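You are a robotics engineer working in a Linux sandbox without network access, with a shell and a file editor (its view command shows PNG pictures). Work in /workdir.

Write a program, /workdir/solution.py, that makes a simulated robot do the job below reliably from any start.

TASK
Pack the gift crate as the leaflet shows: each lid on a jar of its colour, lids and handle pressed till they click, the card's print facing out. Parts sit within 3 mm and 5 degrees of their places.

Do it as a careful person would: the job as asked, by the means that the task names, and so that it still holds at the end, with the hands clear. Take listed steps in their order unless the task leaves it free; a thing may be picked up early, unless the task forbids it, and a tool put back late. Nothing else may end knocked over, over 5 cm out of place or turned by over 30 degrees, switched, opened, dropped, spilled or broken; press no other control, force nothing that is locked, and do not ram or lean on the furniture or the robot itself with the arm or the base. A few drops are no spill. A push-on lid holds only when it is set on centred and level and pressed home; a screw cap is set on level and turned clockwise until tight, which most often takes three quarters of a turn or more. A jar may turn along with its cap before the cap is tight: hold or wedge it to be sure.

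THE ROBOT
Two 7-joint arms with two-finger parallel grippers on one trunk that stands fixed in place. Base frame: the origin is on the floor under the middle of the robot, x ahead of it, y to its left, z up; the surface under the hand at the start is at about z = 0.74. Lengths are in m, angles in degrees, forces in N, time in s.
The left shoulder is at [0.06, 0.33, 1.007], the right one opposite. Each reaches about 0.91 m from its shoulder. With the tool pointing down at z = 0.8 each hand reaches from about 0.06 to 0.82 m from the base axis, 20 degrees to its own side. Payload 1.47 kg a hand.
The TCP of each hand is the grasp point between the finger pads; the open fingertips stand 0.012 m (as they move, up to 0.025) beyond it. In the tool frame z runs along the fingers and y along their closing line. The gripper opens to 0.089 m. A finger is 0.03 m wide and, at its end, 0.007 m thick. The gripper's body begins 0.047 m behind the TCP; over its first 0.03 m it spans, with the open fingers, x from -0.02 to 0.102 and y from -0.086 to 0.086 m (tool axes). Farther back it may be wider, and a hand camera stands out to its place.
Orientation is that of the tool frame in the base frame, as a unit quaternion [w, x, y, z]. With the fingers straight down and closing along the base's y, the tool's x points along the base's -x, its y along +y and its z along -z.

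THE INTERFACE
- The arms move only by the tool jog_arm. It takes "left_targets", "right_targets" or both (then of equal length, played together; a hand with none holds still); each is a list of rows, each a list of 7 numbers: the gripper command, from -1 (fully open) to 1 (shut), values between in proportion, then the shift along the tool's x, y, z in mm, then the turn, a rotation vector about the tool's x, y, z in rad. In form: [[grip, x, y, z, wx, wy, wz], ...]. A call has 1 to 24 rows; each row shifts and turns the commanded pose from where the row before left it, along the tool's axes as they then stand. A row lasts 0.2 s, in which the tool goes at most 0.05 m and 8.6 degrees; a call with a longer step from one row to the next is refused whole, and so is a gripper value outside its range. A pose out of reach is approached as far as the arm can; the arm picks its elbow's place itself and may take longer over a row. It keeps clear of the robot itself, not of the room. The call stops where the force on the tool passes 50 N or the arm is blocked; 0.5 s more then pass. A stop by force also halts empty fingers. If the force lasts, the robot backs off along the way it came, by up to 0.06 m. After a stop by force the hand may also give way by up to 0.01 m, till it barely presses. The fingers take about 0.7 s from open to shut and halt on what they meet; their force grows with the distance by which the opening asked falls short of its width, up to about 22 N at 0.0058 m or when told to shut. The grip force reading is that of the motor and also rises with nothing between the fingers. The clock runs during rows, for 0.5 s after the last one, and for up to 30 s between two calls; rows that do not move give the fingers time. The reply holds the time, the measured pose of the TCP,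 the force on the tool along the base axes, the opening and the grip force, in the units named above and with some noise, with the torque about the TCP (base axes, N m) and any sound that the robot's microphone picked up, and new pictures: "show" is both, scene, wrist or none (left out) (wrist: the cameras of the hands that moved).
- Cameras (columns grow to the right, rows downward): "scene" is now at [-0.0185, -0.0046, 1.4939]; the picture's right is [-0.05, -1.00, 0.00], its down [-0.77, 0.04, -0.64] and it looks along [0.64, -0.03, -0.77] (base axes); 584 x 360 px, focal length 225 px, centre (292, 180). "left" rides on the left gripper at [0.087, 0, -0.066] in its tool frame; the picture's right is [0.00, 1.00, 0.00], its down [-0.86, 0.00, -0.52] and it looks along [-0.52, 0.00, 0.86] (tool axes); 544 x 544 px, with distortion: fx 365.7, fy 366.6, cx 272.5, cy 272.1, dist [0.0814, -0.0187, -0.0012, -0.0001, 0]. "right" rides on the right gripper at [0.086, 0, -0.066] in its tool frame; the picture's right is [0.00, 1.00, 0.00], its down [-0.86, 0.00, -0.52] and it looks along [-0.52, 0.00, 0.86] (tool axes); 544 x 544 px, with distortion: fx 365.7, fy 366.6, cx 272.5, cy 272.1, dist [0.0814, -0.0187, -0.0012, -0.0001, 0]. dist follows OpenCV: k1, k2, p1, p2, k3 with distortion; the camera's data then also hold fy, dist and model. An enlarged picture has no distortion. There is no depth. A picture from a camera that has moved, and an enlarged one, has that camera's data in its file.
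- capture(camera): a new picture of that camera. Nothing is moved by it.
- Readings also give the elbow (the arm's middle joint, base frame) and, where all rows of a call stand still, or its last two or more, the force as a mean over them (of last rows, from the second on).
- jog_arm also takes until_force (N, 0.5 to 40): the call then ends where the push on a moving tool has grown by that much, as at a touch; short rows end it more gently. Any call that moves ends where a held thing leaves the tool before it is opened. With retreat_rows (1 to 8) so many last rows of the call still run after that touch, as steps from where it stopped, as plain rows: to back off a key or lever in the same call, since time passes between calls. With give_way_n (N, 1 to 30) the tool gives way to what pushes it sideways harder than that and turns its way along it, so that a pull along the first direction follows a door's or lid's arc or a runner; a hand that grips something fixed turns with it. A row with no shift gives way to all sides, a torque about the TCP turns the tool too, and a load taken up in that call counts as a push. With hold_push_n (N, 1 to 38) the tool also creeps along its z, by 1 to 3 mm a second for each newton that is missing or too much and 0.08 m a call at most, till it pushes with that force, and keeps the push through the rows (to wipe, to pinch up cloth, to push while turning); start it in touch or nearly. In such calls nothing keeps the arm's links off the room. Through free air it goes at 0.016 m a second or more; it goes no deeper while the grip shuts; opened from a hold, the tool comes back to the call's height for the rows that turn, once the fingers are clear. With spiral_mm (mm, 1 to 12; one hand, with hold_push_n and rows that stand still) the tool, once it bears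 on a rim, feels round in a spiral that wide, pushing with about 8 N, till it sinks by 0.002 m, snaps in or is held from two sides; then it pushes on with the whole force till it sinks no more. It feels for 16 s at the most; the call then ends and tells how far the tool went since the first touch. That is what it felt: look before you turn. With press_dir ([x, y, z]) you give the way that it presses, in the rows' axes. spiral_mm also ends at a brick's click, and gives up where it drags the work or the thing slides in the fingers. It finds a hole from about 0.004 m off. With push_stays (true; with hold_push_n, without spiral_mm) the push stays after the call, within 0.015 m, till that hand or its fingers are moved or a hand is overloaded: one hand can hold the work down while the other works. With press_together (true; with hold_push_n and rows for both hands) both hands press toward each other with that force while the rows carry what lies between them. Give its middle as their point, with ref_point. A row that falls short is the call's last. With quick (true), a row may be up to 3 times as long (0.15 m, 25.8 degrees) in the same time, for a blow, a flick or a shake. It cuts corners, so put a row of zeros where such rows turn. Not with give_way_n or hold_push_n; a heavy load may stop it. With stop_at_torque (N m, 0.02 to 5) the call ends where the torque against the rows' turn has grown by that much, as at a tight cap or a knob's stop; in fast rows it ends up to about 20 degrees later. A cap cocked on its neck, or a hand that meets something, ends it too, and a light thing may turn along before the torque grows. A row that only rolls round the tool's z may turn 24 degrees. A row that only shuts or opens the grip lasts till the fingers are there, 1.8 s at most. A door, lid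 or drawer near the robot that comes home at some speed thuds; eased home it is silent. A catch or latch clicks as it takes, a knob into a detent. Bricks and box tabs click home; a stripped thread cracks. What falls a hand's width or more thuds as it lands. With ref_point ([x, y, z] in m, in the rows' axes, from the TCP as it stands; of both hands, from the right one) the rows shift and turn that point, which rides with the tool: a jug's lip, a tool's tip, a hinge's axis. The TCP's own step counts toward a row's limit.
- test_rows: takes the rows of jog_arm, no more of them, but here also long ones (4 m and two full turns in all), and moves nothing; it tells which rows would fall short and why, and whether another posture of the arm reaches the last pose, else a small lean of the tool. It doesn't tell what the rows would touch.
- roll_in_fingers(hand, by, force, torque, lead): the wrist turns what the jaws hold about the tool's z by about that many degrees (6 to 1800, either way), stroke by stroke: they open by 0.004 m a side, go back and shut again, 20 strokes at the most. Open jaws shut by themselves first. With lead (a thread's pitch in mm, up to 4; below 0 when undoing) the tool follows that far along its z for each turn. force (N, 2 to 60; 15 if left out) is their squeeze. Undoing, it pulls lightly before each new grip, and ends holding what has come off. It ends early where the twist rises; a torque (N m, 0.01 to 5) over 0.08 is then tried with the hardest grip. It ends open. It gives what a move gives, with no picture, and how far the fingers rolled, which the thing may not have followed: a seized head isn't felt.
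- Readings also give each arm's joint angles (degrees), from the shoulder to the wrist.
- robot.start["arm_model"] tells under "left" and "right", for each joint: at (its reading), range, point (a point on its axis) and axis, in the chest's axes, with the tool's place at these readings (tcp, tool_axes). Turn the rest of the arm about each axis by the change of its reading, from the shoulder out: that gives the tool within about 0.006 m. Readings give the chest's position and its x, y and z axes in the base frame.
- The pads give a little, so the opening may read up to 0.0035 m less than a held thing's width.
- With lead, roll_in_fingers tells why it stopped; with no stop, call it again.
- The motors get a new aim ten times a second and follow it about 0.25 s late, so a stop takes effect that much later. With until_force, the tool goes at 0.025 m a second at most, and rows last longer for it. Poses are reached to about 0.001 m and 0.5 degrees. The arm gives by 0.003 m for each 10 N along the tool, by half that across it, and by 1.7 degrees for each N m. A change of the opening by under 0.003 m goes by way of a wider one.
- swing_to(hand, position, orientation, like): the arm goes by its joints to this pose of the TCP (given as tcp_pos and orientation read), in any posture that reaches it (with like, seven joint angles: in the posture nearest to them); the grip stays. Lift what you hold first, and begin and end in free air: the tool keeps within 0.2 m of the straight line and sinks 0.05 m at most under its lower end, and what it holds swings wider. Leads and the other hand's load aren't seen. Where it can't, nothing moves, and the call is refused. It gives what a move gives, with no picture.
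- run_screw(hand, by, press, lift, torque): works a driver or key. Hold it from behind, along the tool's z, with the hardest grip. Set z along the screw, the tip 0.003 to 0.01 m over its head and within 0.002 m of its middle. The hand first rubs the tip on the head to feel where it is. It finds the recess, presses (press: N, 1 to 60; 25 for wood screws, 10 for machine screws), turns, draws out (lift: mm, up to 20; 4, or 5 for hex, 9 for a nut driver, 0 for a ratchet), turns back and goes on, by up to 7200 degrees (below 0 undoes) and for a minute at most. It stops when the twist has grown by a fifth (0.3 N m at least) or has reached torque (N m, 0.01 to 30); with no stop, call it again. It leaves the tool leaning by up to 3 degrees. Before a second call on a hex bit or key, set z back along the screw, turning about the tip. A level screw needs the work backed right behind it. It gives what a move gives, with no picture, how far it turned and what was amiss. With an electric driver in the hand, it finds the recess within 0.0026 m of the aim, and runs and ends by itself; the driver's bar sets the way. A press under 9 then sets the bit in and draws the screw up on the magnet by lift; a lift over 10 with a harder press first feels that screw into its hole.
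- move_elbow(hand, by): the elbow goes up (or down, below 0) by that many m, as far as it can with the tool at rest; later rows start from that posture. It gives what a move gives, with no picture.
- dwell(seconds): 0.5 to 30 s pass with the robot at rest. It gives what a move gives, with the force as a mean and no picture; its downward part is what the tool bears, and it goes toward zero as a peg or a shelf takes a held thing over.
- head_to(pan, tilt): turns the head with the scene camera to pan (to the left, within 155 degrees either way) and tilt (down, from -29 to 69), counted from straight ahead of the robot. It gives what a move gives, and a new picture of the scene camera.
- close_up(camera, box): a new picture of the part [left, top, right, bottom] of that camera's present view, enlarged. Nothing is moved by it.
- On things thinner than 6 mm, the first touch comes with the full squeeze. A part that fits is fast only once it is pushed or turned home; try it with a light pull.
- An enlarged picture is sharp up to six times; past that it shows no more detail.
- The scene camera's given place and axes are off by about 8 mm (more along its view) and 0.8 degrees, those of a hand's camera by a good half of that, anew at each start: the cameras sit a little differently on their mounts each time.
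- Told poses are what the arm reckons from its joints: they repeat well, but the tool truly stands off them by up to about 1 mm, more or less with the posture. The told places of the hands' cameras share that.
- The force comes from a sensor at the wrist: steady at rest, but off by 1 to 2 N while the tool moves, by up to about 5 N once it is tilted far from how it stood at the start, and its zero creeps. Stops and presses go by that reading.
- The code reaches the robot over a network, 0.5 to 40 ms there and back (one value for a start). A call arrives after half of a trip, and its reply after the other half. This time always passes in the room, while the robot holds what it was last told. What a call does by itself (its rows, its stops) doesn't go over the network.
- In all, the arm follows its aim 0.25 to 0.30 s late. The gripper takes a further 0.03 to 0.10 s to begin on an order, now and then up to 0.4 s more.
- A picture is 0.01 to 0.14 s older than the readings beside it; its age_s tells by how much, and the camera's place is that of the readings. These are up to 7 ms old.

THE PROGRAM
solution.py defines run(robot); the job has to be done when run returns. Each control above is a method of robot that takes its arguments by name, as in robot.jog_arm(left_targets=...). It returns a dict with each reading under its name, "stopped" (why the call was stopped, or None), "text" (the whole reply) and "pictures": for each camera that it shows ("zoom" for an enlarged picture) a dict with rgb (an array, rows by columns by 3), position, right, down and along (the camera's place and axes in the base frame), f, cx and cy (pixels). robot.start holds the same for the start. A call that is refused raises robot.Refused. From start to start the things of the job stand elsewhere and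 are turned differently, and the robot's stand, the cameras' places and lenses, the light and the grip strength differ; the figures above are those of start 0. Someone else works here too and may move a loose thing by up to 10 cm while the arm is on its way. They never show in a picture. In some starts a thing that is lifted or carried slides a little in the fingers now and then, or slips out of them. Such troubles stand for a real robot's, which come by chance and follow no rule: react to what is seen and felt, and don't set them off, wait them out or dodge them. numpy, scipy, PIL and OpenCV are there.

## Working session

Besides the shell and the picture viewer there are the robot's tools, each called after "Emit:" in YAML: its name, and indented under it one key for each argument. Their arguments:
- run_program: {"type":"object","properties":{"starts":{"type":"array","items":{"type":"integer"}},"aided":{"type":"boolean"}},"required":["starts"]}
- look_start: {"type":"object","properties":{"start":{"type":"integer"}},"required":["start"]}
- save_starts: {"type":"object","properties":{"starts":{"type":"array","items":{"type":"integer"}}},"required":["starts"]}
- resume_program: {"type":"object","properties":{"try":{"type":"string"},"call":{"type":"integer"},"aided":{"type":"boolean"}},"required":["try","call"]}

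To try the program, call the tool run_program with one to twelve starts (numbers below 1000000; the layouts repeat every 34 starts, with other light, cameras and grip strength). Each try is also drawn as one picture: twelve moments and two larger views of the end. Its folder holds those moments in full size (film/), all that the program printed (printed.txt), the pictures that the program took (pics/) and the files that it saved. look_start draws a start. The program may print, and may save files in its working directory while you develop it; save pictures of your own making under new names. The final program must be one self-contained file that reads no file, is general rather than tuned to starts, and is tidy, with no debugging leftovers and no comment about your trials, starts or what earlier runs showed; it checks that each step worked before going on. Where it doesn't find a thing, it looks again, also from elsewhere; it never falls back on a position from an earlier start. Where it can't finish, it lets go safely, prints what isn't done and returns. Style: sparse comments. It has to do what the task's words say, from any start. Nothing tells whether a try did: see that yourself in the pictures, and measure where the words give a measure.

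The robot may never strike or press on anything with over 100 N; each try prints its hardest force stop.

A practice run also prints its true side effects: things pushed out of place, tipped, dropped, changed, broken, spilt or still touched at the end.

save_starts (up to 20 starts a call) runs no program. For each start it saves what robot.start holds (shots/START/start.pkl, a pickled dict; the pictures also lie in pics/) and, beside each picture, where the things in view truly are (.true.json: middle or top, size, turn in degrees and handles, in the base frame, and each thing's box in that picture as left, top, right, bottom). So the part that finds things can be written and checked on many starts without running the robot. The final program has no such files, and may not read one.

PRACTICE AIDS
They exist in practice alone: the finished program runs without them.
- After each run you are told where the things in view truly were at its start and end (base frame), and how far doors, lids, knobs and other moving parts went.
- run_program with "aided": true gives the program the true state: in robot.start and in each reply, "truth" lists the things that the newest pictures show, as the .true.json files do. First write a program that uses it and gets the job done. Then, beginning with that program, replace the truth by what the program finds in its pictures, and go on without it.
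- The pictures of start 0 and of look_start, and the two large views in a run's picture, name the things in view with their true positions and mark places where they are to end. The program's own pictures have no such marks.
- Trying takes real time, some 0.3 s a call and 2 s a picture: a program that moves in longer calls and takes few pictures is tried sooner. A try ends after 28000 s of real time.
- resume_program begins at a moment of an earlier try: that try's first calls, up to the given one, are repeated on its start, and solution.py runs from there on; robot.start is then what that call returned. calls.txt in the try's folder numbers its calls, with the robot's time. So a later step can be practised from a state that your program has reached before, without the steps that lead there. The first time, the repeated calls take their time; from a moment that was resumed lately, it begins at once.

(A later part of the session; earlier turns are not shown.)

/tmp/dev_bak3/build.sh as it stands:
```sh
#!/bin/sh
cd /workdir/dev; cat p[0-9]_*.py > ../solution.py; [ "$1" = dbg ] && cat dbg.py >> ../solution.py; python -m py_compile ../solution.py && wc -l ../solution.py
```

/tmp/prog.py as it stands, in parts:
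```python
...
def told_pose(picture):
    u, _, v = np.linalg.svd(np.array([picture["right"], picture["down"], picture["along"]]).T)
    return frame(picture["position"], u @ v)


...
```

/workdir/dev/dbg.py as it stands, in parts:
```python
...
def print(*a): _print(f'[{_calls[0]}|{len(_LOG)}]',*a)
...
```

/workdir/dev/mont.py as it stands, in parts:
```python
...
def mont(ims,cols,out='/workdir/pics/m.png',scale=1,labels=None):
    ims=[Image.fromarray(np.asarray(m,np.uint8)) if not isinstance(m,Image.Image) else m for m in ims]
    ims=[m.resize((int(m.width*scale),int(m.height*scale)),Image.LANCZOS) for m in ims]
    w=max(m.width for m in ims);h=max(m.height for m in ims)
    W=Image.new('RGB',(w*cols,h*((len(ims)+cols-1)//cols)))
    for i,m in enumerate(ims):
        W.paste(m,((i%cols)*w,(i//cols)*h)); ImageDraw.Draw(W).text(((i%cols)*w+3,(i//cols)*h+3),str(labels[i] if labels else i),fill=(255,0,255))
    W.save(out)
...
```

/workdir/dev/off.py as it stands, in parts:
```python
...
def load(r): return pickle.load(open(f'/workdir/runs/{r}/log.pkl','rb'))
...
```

Emit:
run_program:
  starts: [116,103]
  aided: true

```text
start 116: the program ran to its end; ended at 10 s after 5 calls; force stops 0; side effects: none; picture: runs/030_start116/film.png
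truly, at the start (base frame, m): gift crate middle [0.7, -0.155, 0.764], turned -1.0 degrees; long divider middle [0.778, 0.17, 0.766], turned -90.0 degrees; short divider middle [0.704, 0.17, 0.766], turned 0.0 degrees; short divider middle [0.741, 0.17, 0.766], turned 0.0 degrees; chilli jar middle [0.645, 0.077, 0.786], turned 16.0 degrees; chilli jar middle [0.659, -0.022, 0.782], turned 41.0 degrees; celery jar middle [0.895, 0.197, 0.782], turned 0.0 degrees; celery jar middle [0.455, 0.005, 0.782], turned -164.0 degrees; cheese jar middle [0.468, 0.18, 0.782], turned -171.0 degrees; cheese jar middle [0.585, 0.211, 0.786], turned 115.0 degrees; gift card middle [0.787, -0.354, 0.774], turned -91.0 degrees; red lid middle [0.401, -0.357, 0.746], turned 110.0 degrees; red lid middle [0.673, -0.303, 0.75], turned -46.0 degrees; green lid middle [0.515, -0.194, 0.746], turned 116.0 degrees; green lid middle [0.565, -0.307, 0.75], turned 32.0 degrees; yellow lid middle [0.831, -0.435, 0.746], turned -94.0 degrees
truly, at the end (base frame, m): gift crate middle [0.7, -0.155, 0.764], turned -1.0 degrees; long divider middle [0.778, 0.17, 0.766], turned -90.0 degrees; short divider middle [0.704, 0.17, 0.766], turned 0.0 degrees; short divider middle [0.741, 0.17, 0.766], turned 0.0 degrees; chilli jar middle [0.645, 0.077, 0.786], turned 16.0 degrees; chilli jar middle [0.659, -0.022, 0.782], turned 41.0 degrees; celery jar middle [0.895, 0.197, 0.782], turned 0.0 degrees; celery jar middle [0.455, 0.005, 0.782], turned -164.0 degrees; cheese jar middle [0.585, 0.211, 0.786], turned 115.0 degrees; gift card middle [0.787, -0.354, 0.774], turned -91.0 degrees; red lid middle [0.401, -0.357, 0.746], turned 110.0 degrees; red lid middle [0.673, -0.303, 0.75], turned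 -46.0 degrees; green lid middle [0.515, -0.194, 0.746], turned 116.0 degrees; green lid middle [0.565, -0.307, 0.75], turned 32.0 degrees; yellow lid middle [0.831, -0.435, 0.746], turned -94.0 degrees; yellow lid middle [0.68, -0.405, 0.75], turned 138.0 degrees

start 103: the program ran to its end; ended at 10 s after 5 calls; force stops 0; side effects: none; picture: runs/030_start103/film.png
truly, at the start (base frame, m): gift crate middle [0.646, -0.176, 0.764], turned -91.0 degrees; long divider middle [0.788, 0.134, 0.766], turned -89.0 degrees; short divider middle [0.714, 0.132, 0.766], turned 1.0 degrees; short divider middle [0.751, 0.133, 0.766], turned 1.0 degrees; chilli jar middle [0.457, -0.03, 0.782], turned -58.0 degrees; chilli jar middle [0.47, -0.11, 0.782], turned -92.0 degrees; celery jar middle [0.435, 0.133, 0.782], turned -132.0 degrees; celery jar middle [0.77, -0.184, 0.782], turned 78.0 degrees; cheese jar middle [0.462, 0.245, 0.782], turned 151.0 degrees; cheese jar middle [0.61, 0.186, 0.786], turned 90.0 degrees; gift card middle [0.782, -0.404, 0.774], turned -90.0 degrees; red lid middle [0.396, -0.357, 0.746], turned 74.0 degrees; red lid middle [0.774, -0.284, 0.746], turned 127.0 degrees; green lid middle [0.601, -0.599, 0.746], turned -71.0 degrees; green lid middle [0.837, -0.452, 0.746], turned 32.0 degrees; yellow lid middle [0.461, -0.243, 0.746], turned -17.0 degrees
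truly, at the end (base frame, m): gift crate middle [0.646, -0.176, 0.764], turned -91.0 degrees; long divider middle [0.788, 0.134, 0.766], turned -89.0 degrees; short divider middle [0.714, 0.132, 0.766], turned 1.0 degrees; short divider middle [0.751, 0.133, 0.766], turned 1.0 degrees; chilli jar middle [0.457, -0.03, 0.782], turned -58.0 degrees; chilli jar middle [0.47, -0.11, 0.782], turned -92.0 degrees; celery jar middle [0.435, 0.133, 0.782], turned -132.0 degrees; celery jar middle [0.77, -0.184, 0.782], turned 78.0 degrees; cheese jar middle [0.462, 0.245, 0.782], turned 151.0 degrees; cheese jar middle [0.61, 0.186, 0.786], turned 90.0 degrees; gift card middle [0.782, -0.404, 0.774], turned -90.0 degrees; red lid middle [0.396, -0.357, 0.746], turned 74.0 degrees; red lid middle [0.774, -0.284, 0.746], turned 127.0 degrees; green lid middle [0.601, -0.599, 0.746], turned -71.0 degrees; green lid middle [0.837, -0.452, 0.746], turned 32.0 degrees; yellow lid middle [0.461, -0.243, 0.746], turned -17.0 degrees
```

```bash
cd /workdir/dev; cat > t41.py <<'E'
from lib import *
ims=[]
for n in ('030_start116','030_start103'):
    for p in pickle.load(open(f'/workdir/runs/{n}/heads.pkl','rb')): ims.append(p['rgb'])
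mont(ims,3,labels=list(range(10)))
E
python t41.py
```

```text
(no output)
```

View /workdir/pics/m.png

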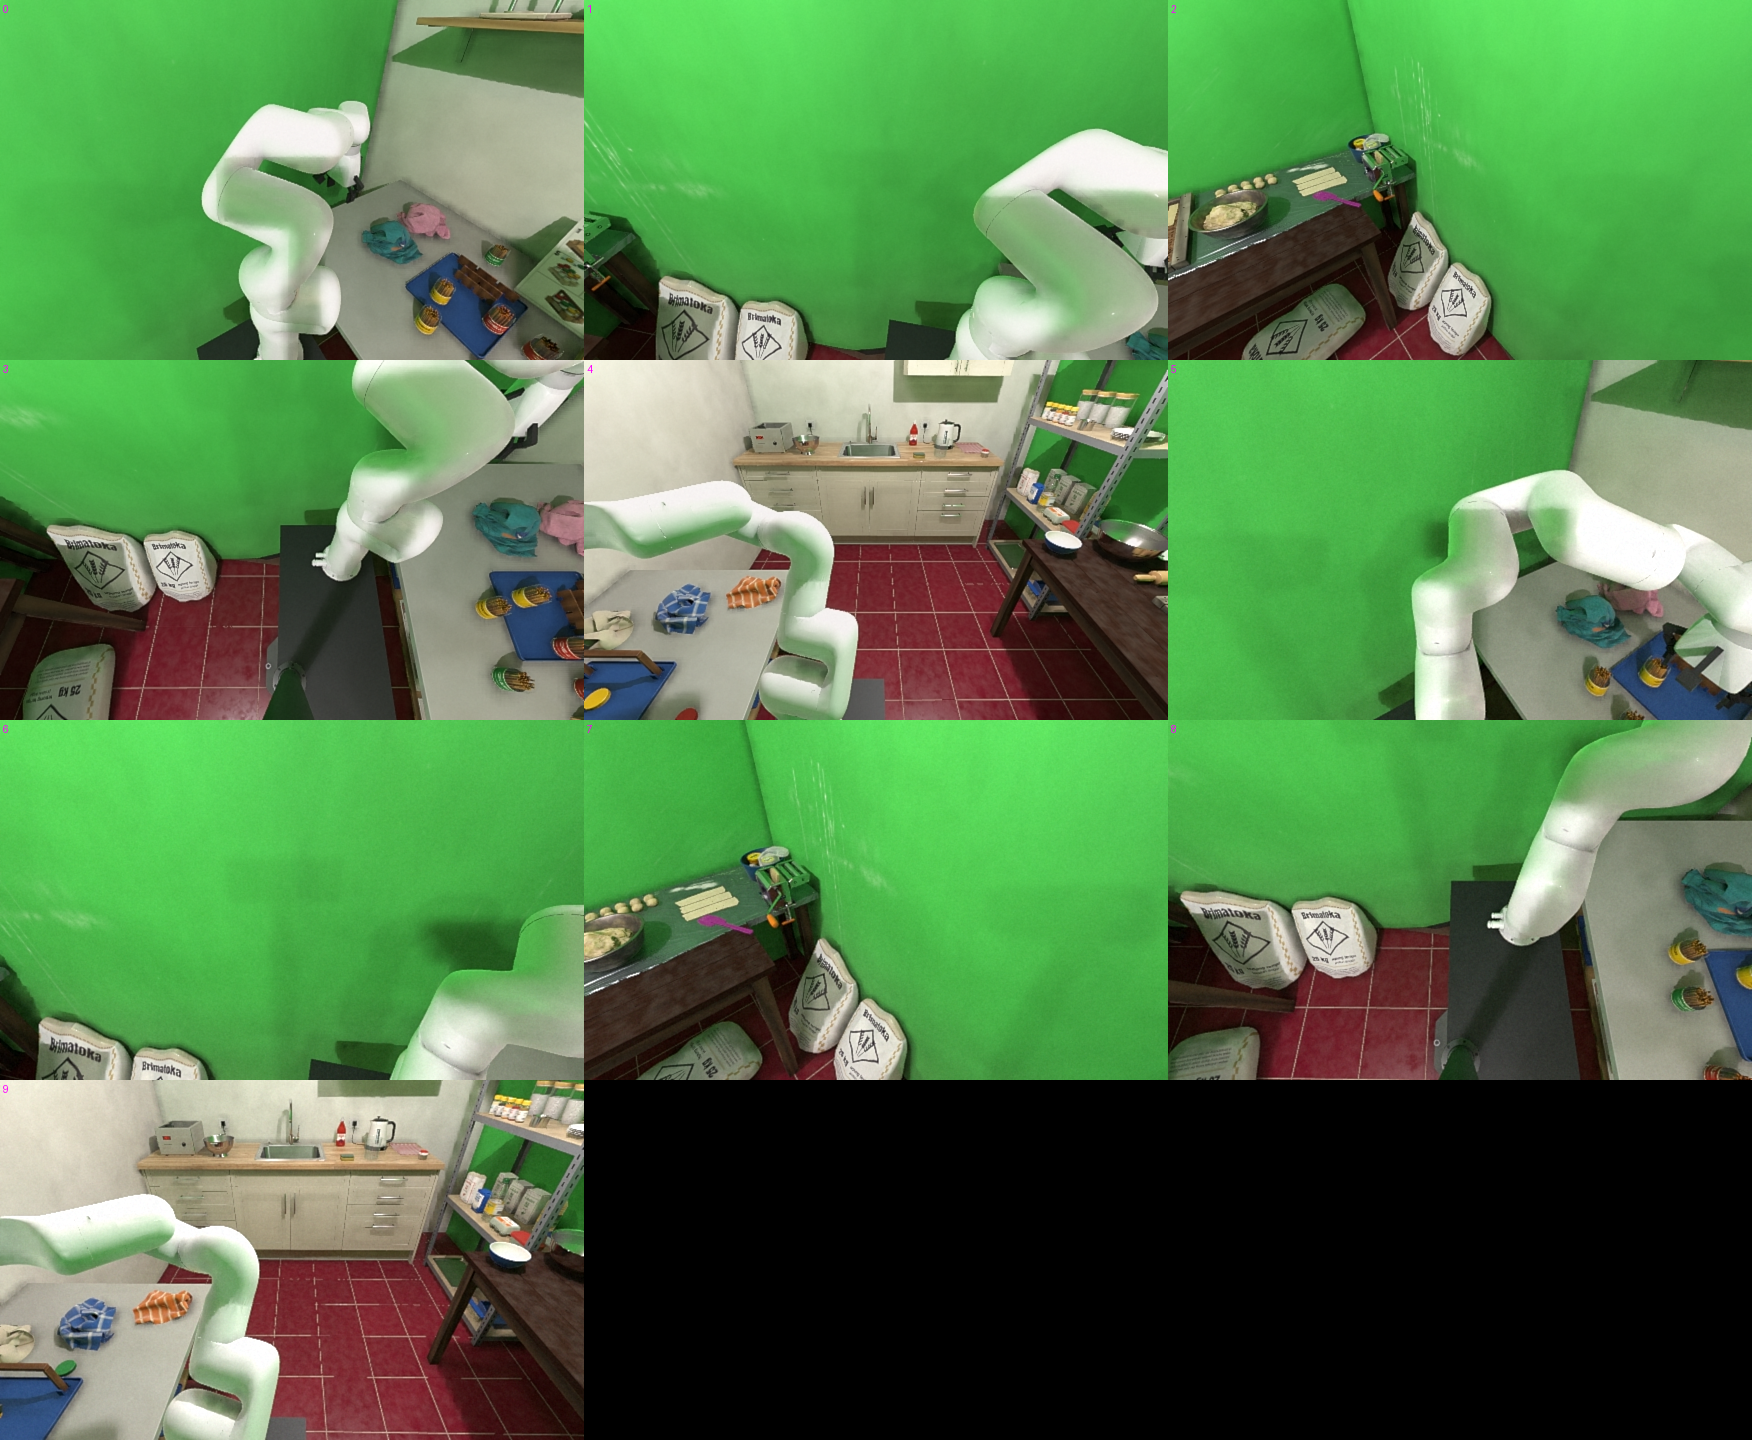

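```bash
cd /workdir/dev; cat > t41.py <<'E'
from lib import *
def hit(p,u,v,axis,val):
    T=told_pose(p);d=T[:3,:3]@[(u-p['cx'])/p['f'],(v-p['cy'])/p['f'],1];return (T[:3,3]+d*(val-T[axis,3])/d[axis]).round(3)
for n in ('030_start116','030_start103'):
    P=pickle.load(open(f'/workdir/runs/{n}/heads.pkl','rb'))
    for k in (3,2):
        p=P[k];im=p['rgb'].astype(int);red=(im[...,0]>im[...,1]*1.5)&(im[...,0]>40);green=(im[...,1]>im[...,0]*1.25)
        out=[]
        for u in range(200,340,12):
            vs=[v for v in range(5,350) if green[v-5,u] and red[v+4,u] and not green[v,u]]
            if vs: out.append(hit(p,u,vs[0],2,0)[:2])
        print(n,k,*out)
P=pickle.load(open(f'/workdir/runs/030_start116/heads.pkl','rb'))
print('table edge',hit(P[3],500,104,2,.74),'corner',hit(P[0],398,180,2,.74),'wall corner',hit(P[0],362,180,0,1.1),hit(P[0],395,10,0,1.1),'shelf',hit(P[0],420,22,0,.9),hit(P[0],583,30,0,.9))
print('rear corner',hit(P[2],181,5,0,-2.),hit(P[2],205,130,0,-2.))
p=P[3];im=np.hstack([cv2.resize(P[3]['rgb'],None,fx=1.6,fy=1.6),cv2.resize(P[1]['rgb'],None,fx=1.6,fy=1.6)]);mont([im],1)
E
python t41.py; python - <<'E'
import pickle,numpy as np
tr=pickle.load(open('/workdir/runs/029_start116/trace.pkl','rb'))
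print([r['text'] for c,n,k,r in tr if c==113][0][:900])
E
```

```text
030_start116 3 [-0.541  0.62 ] [-0.463  0.62 ] [-0.386  0.62 ] [-0.308  0.62 ] [-0.231  0.613]
030_start116 2 [-1.914  0.45 ] [-2.2    0.696] [-0.561  0.593] [-0.482  0.608]
030_start103 3 [-0.477  0.584] [-0.411  0.585] [-0.345  0.585] [-0.278  0.579]
030_start103 2 [-2.14   0.681]
table edge [0.71  0.736 0.74 ] corner [1.016 0.75  0.74 ] wall corner [1.1   1.072 0.516] [1.1   1.079 1.517] shelf [0.9   0.779 1.481] [0.9   0.328 1.478]
rear corner [-2.     0.712  1.542] [-2.     0.692  0.74 ]
t: 256.9
left_tcp_pos: [0.3449, 0.5725, 1.0291]
left_orientation: [0.004, 0.898, -0.439, 0.003]
left_contact_force: [0.3, 0.0, -0.2]
left_moment: [0.0, 0.04, 0.0]
left_width: 0.0038
left_finger_force: 22.7
left_joint angles: [-127.5, 65.3, 123.7, 121.7, -50.0, 102.0, -45.8]
left_elbow: [-0.06, 0.558, 1.1561]
right_tcp_pos: [0.3403, -0.5999, 1.0299]
right_orientation: [0.001, 0.906, 0.423, -0.002]
right_contact_force: [-0.3, -0.3, 0.2]
right_moment: [0.04, -0.05, 0.01]
right_width: 0.0889
right_finger_force: 0.0
right_joint angles: [-40.6, -17.3, -2.8, 124.3, -1.0, 73.1, -93.2]
right_elbow: [0.0302, -0.3081, 1.3021]
left joints allow a turn about the tool's z of: [150.0, -250.0]
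the left forearm leant on something, up to 28 N
chest position: [0.0001, 0.0, 1.0071]
chest axes: [[1.0, 0.0, 0.0], [0.0, 1.0, 0.0], [0.0, 0.0, 1.0]]
head pan, tilt: [-6.1, 52.0]
stops so far: 1
stopped in row 11 
```

View /workdir/pics/m.png

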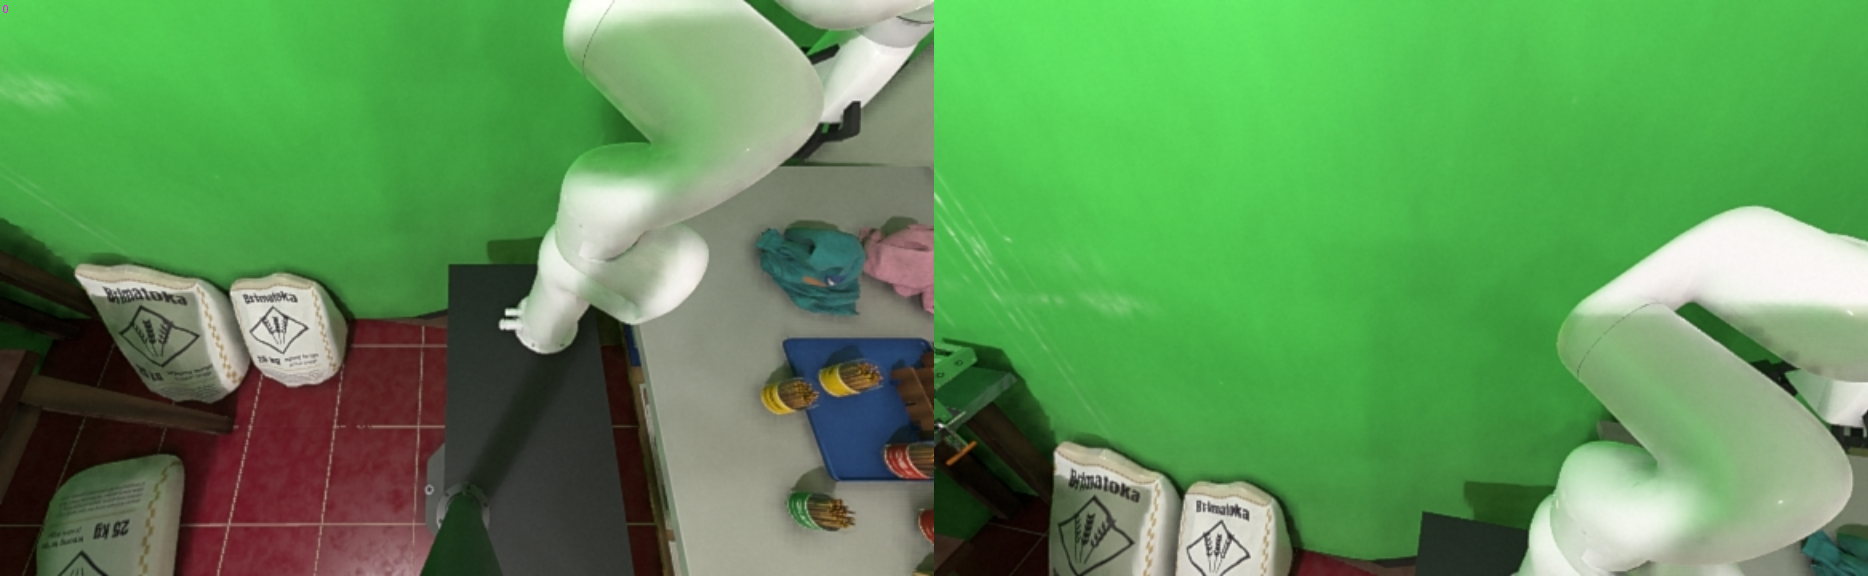

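```bash
cd /workdir; ls; ls dev; wc -l dev/p*.py; cat dev/build.sh
```

```text
__pycache__
dev
pics
runs
shots
solution.py
start0
_e.py
build.sh
cal.pkl
cal0.py
cal11.pkl
d1.py
dbg.py
drop.py
drop2.py
drop3.py
drop4.py
drop5.py
ds.py
e1.py
e2.py
e3.py
e4.py
e5.py
e6.py
e7.py
e8.py
ed.py
lib.py
m1.py
m2.py
mock.py
mont.py
off.py
p0_head.py
p1_model.py
p2_arm.py
p3_view.py
p4_shape.py
p5_fit.py
p6_find.py
p6_hunt.py
p7_plan.py
p8_bench.py
p9_task.py
t1.py
t10.py
t11.py
t12.py
t13.py
t14.py
t15.py
t16.py
t17.py
t18.py
t19.py
t2.py
t20.py
t21.py
t22.py
t23.py
t24.py
t25.py
t26.py
t27.py
t28.py
t29.py
t3.py
t30.py
t31.py
t32.py
t33.py
t34.py
t35.py
t36.py
t37.py
t38.py
t39.py
t4.py
t40.py
t41.py
t5.py
t6.py
t7.py
t8.py
t9.py
v.py
x1.py
x2.py
xlib.py
    81 dev/p0_head.py
   131 dev/p1_model.py
   165 dev/p2_arm.py
   154 dev/p3_view.py
   190 dev/p4_shape.py
    98 dev/p5_fit.py
   169 dev/p6_find.py
    99 dev/p6_hunt.py
   388 dev/p7_plan.py
   150 dev/p8_bench.py
   649 dev/p9_task.py
  2274 total
#!/bin/sh
# dbg [extra]: debug build; no argument: clean build (lines that start with note( are left out)
cd /workdir/dev
if [ "$1" = dbg ]; then cat p[0-9]_*.py dbg.py $2 > ../solution.py; else cat p[0-9]_*.py | grep -v '^ *note(' > ../solution.py; fi
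python -m py_compile ../solution.py && wc -l ../solution.py
```

```bash
cd /workdir/dev; cat p0_head.py p1_model.py p2_arm.py
```

```text
"""Packs the gift crate in the leaflet's order: dividers, jars, lids, handle, card."""
import copy
import itertools
from dataclasses import dataclass, replace
from functools import cache, cached_property

import cv2
import numpy as np
from scipy.spatial.transform import Rotation


# ---------------------------------------------------------------- rigid motions

def frame(position=(0, 0, 0), rotation=None):
    T = np.eye(4)
    T[:3, 3] = position
    if rotation is not None:
        T[:3, :3] = rotation
    return T


def shift(x=0.0, y=0.0, z=0.0):
    return frame((x, y, z))


def turn(axis, degrees):
    c, s = np.cos(np.radians(degrees)), np.sin(np.radians(degrees))
    i, j = {"x": (1, 2), "y": (2, 0), "z": (0, 1)}[axis]
    T = np.eye(4)
    T[i, i], T[i, j], T[j, i], T[j, j] = c, -s, s, c
    return T


def twist(six):
    return frame(six[:3], cv2.Rodrigues(np.array(six[3:6], float))[0])


def inverse(T):
    return frame(-T[:3, :3].T @ T[:3, 3], T[:3, :3].T)


def apply(T, points):
    return np.asarray(points, float) @ T[:3, :3].T + T[:3, 3]


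def rotvec(R):
    return Rotation.from_matrix(R[:3, :3]).as_rotvec()


def heading(T):
    return np.degrees(np.arctan2(T[1, 0], T[0, 0]))


def wrap(degrees):
    return (degrees + 180) % 360 - 180


def unit(v):
    return v / np.maximum(np.linalg.norm(v, axis=-1, keepdims=True), 1e-12)


def apart(A, B):
    """Distance (m) and angle (degrees) between two poses."""
    return np.linalg.norm(A[:3, 3] - B[:3, 3]), np.degrees(np.linalg.norm(rotvec(A[:3, :3].T @ B[:3, :3])))


def span(half, step):
    n = int(round(half / step))
    return np.arange(-n, n + 1) * step


def mirrored(*values):
    return sorted({*values, *(-value for value in values)}, key=abs)


def freedom(shifts, turns):
    """How far a pose may be off: along its axes in mm, about them in degrees."""
    return np.r_[np.broadcast_to(shifts, 3) / 1000, np.radians(np.broadcast_to(turns, 3))]


STANDING = freedom((10, 10, 0.1), (0.02, 0.02, 10))

# ---------------------------------------------------------------- solids

TABLE, TABLE_EDGE = 0.74, 0.25
TRAY_FLOOR = 0.004
DOWN = turn("y", 180)


@dataclass
class Solid:
    """A box, or a cylinder about its own z."""
    pose: np.ndarray
    half: np.ndarray
    round: bool = False

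    def at(self, T):
        return Solid(T @ self.pose, self.half, self.round)

    @cached_property
    def bounds(self):
        size = np.abs(self.pose[:3, :3]) @ self.half
        return self.pose[:3, 3] - size, self.pose[:3, 3] + size

    def distance(self, points):
        q = np.abs((points - self.pose[:3, 3]) @ self.pose[:3, :3])
        if self.round:
            q = np.stack([np.hypot(q[..., 0], q[..., 1]), q[..., 2]], -1) - self.half[1:]
        else:
            q = q - self.half
        return np.linalg.norm(np.maximum(q, 0), axis=-1) + np.minimum(q.max(-1), 0)

    def may_hide(self, eye, points):
        to, rays = self.pose[:3, 3] - eye, unit(points - eye)
        return (to @ to - (rays @ to).max() ** 2) < (np.linalg.norm(self.half) + 0.005) ** 2

    def hides(self, eye, points, grow=0.0):
        back = inverse(self.pose)
        o = apply(back, eye)
        d = apply(back, points) - o
        d = np.where(np.abs(d) < 1e-9, 1e-9, d)
        half = self.half + grow
        a, b = (-half - o) / d, (half - o) / d
        enter, leave = np.minimum(a, b).max(-1), np.maximum(a, b).min(-1)
        if self.round:
            dd = (d[..., :2] ** 2).sum(-1)
            mid = -(d[..., :2] @ o[:2]) / dd
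            chord = mid ** 2 - (o[:2] @ o[:2] - half[0] ** 2) / dd
            root = np.sqrt(np.maximum(chord, 0))
            enter, leave = np.maximum(enter, mid - root), np.minimum(leave, mid + root)
        return (enter < leave) & (enter < 1) & (leave > 0)

    def skin(self, spacing):
        axes = [np.linspace(-h, h, int(np.ceil(2 * h / spacing)) + 1) for h in self.half]
        p = np.stack(np.meshgrid(*axes), -1).reshape(-1, 3)
        p = p[(np.abs(p) > self.half - 1e-9).any(1)]
        if self.round:
            p[:, :2] = unit(p[:, :2]) * np.abs(p[:, :2]).max(1, keepdims=True)
        return apply(self.pose, p)

    def facets(self, spacing):
        """Points spread over the surface, and for each its outward normal times its area."""
        points, areas = [], []
        for normal in np.vstack([np.eye(3), -np.eye(3)]):
            counts = np.where(normal, 1, np.ceil(2 * self.half / spacing))
            grid = np.stack(np.meshgrid(*[(2 * np.arange(n) + 1) / n - 1 for n in counts]), -1).reshape(-1, 3)
            points.append((grid + normal) * self.half)
            areas += [4 * self.half.prod() * normal / self.half / len(grid)] * len(grid)
        p, a = np.vstack(points), np.array(areas)
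        if self.round:
            p[:, :2] = unit(p[:, :2]) * np.abs(p[:, :2]).max(1, keepdims=True)
            a[:, :2] = unit(p[:, :2]) * np.linalg.norm(a[:, :2], axis=1, keepdims=True)
        return apply(self.pose, p), a @ self.pose[:3, :3].T


def block(x, y, z):
    """A box given by its extents in mm; a single number stands for plus and minus that."""
    ends = np.array([(-e, e) if np.isscalar(e) else sorted(e) for e in (x, y, z)]) / 1000
    return Solid(frame(ends.mean(1)), (ends[:, 1] - ends[:, 0]) / 2)


def drum(radius, z):
    return Solid(block(radius, radius, z).pose, block(radius, radius, z).half, True)


def link(a, b, width, thickness):
    a, b = np.array([0, *a]) / 1000, np.array([0, *b]) / 1000
    pose = frame((a + b) / 2) @ turn("x", np.degrees(np.arctan2(b[2] - a[2], b[1] - a[1])))
    return Solid(pose, np.array([width / 2000, np.linalg.norm(b - a) / 2, thickness / 2000]))


def fingertip(opening):
    """How far the fingertips stand beyond the TCP."""
    return np.sqrt(0.052 ** 2 - (opening / 2 - 0.010) ** 2) - 0.0268


def finger_solids(opening):
    w, tip = opening * 500, fingertip(opening) * 1000
    pivot = (w + 12, tip - 47)
    knuckle = (np.interp(w, (0, 22, 44), (48, 66, 81)), np.interp(w, (0, 22, 44), (-41, -50, -67)))
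    one = [block(15, (w, w + 7), (tip - 40, tip)), block(8, (w + 7, w + 14), (tip - 42, tip - 8)),
           block(14, (w + 2, w + 20), (tip - 54, tip - 40)), link(pivot, (22, -52), 28, 12),
           link(pivot, knuckle, 16, 13), link(knuckle, (45, -82), 16, 14)]
    return one + [s.at(turn("z", 180)) for s in one]


PALM = [block((-24, 30), 54, (-90, -47)), block((-36, 38), 56, (-150, -90)), drum(50, (-200, -150)),
        drum(68, (-310, -190)), block((-56, -30), 16, (-126, -78))]
CAMERA_MOUNT = [block(14, 14, 14).at(shift(0.092, 0, -0.083) @ turn("y", -31)),
                block(30, 7, 7).at(shift(0.060, 0, -0.104) @ turn("y", -31))]


def hand_solids(T, opening):
    return [s.at(T) for s in finger_solids(opening) + PALM + CAMERA_MOUNT]


@cache
def hand_points(*openings):
    fingers = [s.skin(0.005) for opening in openings for s in finger_solids(opening)]
    return np.vstack(fingers + [s.skin(0.014) for s in PALM + CAMERA_MOUNT])


def clearance(points, solids, limit=0.03):
    points = points[points[:, 2] < max((s.bounds[1][2] for s in solids), default=0) + limit]
    low, high = points.min(0, initial=9) - limit, points.max(0, initial=-9) + limit
    best = limit
    for s in solids:
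        a, b = s.bounds
        if (a < high).all() and (b > low).all():
            near = points[points[:, 2] < b[2] + limit]
            best = min(best, s.distance(near).min(initial=limit))
    return best

# ---------------------------------------------------------------- arms

MAX_OPENING = 0.0888
STRETCH = (0.19, 0.646)
ROLL_LIMIT = 158
TOUCH, LIGHT_TOUCH = 4, 2.5
FELL_SHORT = "fell short"


class Trouble(Exception):
    """A step did not work; it may be tried again."""


class Lost(Trouble):
    def __init__(self, part, why):
        super().__init__(f"the {part} {why}")
        self.part = part


def tool_pose(position, yaw, tilt=0.0):
    """Fingers down, turned about the vertical, then tilted about their closing line."""
    return frame(position) @ turn("z", yaw) @ DOWN @ turn("y", tilt)


def yaw_and_swing(T):
    q = Rotation.from_matrix((T @ DOWN)[:3, :3]).as_quat()
    yaw = np.degrees(2 * np.arctan2(q[2], q[3]))
    return yaw, rotvec(turn("z", -yaw) @ T @ DOWN)


def between(A, B, extra_turn=0, step=0.045):
    """Poses from A (left out) to B; whatever is upright in the hand at both ends stays so."""
    (ya, sa), (yb, sb) = yaw_and_swing(A), yaw_and_swing(B)
    spin = wrap(yb - ya) + extra_turn
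    angle = np.hypot(spin, np.degrees(np.linalg.norm(sb - sa)))
    n = int(max(1, np.ceil(apart(A, B)[0] / step - 1e-6), np.ceil(angle / 7.5)))
    return [frame(A[:3, 3] + f * (B[:3, 3] - A[:3, 3])) @ turn("z", ya + f * spin)
            @ twist([0, 0, 0, *(sa + f * (sb - sa))]) @ DOWN for f in np.arange(1, n + 1) / n]


class Arm:
    def __init__(self, robot, side, readings):
        self.robot, self.side, self.readings = robot, side, readings
        self.sign = 1 if side == "left" else -1
        self.shoulder = np.array(readings["chest position"]) + robot.start["arm_model"][side]["point"][0]
        self.rest = tool_pose((0.34, 0.60 * self.sign, 1.03), 130 * self.sign)
        self.ready = tool_pose((0.42, 0.22 * self.sign, 1.05), 100 * self.sign)
        self.camera = None
        self.aim = self.pose
        self.command = -1.0
        self.heard = ""
        self.load = self.grip = None
        self.barred = []

    @property
    def pose(self):
        w, x, y, z = self.readings[self.side + "_orientation"]
        return frame(self.readings[self.side + "_tcp_pos"], Rotation.from_quat([x, y, z, w]).as_matrix())

    @property
    def opening(self):
        return self.readings[self.side + "_width"]

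    @property
    def load_pose(self):
        return self.pose @ inverse(self.grip.pose)

    @property
    def points(self):
        """The skin of the hand and of its load, in the tool's axes."""
        points = hand_points(round(self.opening, 3))
        return np.vstack([points, apply(inverse(self.grip.pose), self.load.shape.skin)]) if self.load else points

    def posture(self, T):
        """Distance from shoulder to wrist, and the last joint's angle, with the elbow up."""
        x, y, z = (T[:3, 3] - 0.247 * T[:3, 2] - self.shoulder) @ T[:3, :3]
        return np.hypot(z, np.hypot(x, y) - 0.0757), self.sign * np.degrees(np.arctan2(y, x))

    def drawn_in(self, T):
        inward = unit((self.shoulder - T[:3, 3]) * [1, 1, 0])
        for _ in range(6):
            T = frame(inward * max(0, self.posture(T)[0] - STRETCH[1] + 0.001)) @ T
        return T

    def note(self, reply):
        self.readings.update({k: v for k, v in reply.items() if k != "pictures"})
        self.heard += str(reply.get("heard", ""))
        if self.load and (self.opening < 0.5 * self.grip.width or "left the tool" in str(reply.get("stopped"))):
            self.load.pose, self.aim = self.load_pose, self.pose
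            lost, self.load = self.load, None
            raise Lost(lost, "slipped out of the fingers")
        return reply

    def follow(self, poses, **options):
        """Runs through the poses; returns why the arm stopped, if it did."""
        poses = [T for A, B in zip([self.aim] + poses, poses) for T in between(A, B, step=0.049)]
        for i in range(0, len(poses), 24):
            rows = []
            for T in poses[i:i + 24]:
                step = inverse(self.aim) @ T
                rows.append([self.command, *(step[:3, 3] * 1000).tolist(), *rotvec(step).tolist()])
                self.aim = T
            reply = self.note(self.robot.jog_arm(**{self.side + "_targets": rows}, **options))
            miss = inverse(self.aim) @ self.pose
            if reply["stopped"] or np.greater(apart(self.aim, self.pose), (0.012, 5)).any():
                self.aim = self.pose
                return reply["stopped"] or FELL_SHORT
            self.aim = self.aim @ twist(0.5 * np.r_[miss[:3, 3], rotvec(miss)])
        return None

    def move(self, T, step=0.045, **options):
        return self.follow(between(self.aim, T, step=step), **options)

    def column(self, T, step):
        """Poses straight up or down to T, bent inward only where the arm is too short."""
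        heights = self.aim[2, 3] - T[2, 3]
        base = T if heights > 0 else shift(z=-heights) @ self.aim
        return [self.drawn_in(shift(z=h) @ base) for h in np.linspace(heights, 0, int(abs(heights) / step) + 2)[1:]]

    def lower(self, T, force=TOUCH, step=0.004):
        return self.follow(self.column(T, step), until_force=force)

    def lift(self, height, step=0.01):
        return self.follow(self.column(shift(z=height) @ self.aim, step))

    def feel_along(self, poses):
        """Goes through the poses, yielding to what it meets at its side; returns whether it was held up from below."""
        short = np.zeros(3)
        for T in poses:
            if self.move(frame(short) @ T, step=0.002, until_force=TOUCH):
                short = (self.pose - T)[:3, 3]
                if short[2] > 0.002:
                    return True
        return False

    def rub(self, way):
        self.move(frame(way) @ self.aim, step=0.003, hold_push_n=3, press_dir=(-self.aim[2, :3]).tolist())
        self.aim = self.pose

    def move_over(self, T):
        if self.move(self.drawn_in(shift(z=max(0, self.aim[2, 3] - T[2, 3])) @ T)):
            self.barred.append(T)
            raise Trouble("the hand did not get to its pose")

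    def settle(self, T, tolerance=0.0005):
        for _ in range(4):
            if np.less(apart(self.pose, T), (tolerance, 0.4)).all():
                return
            if self.move(T, step=0.02):
                raise Trouble("the hand did not get to its pose")

    def swing(self, T):
        wrist = T[:3, 3] - 0.247 * T[:3, 2] - self.shoulder
        like = [-self.sign * np.degrees(np.arctan2(wrist[1], wrist[0])), 10, 0, 100, 0, 75, self.posture(T)[1]]
        x, y, z, w = Rotation.from_matrix(T[:3, :3]).as_quat().tolist()
        self.note(self.robot.swing_to(hand=self.side, position=T[:3, 3].tolist(), orientation=[w, x, y, z],
                                      like=[float(a) for a in like]))
        self.aim = self.pose

    def open_to(self, opening):
        before, self.command = self.command, float(np.clip(1 - 2 * opening / MAX_OPENING, -1, 1))
        if self.command != before:
            self.note(self.robot.jog_arm(**{self.side + "_targets": [[self.command, 0, 0, 0, 0, 0, 0]]}))
```

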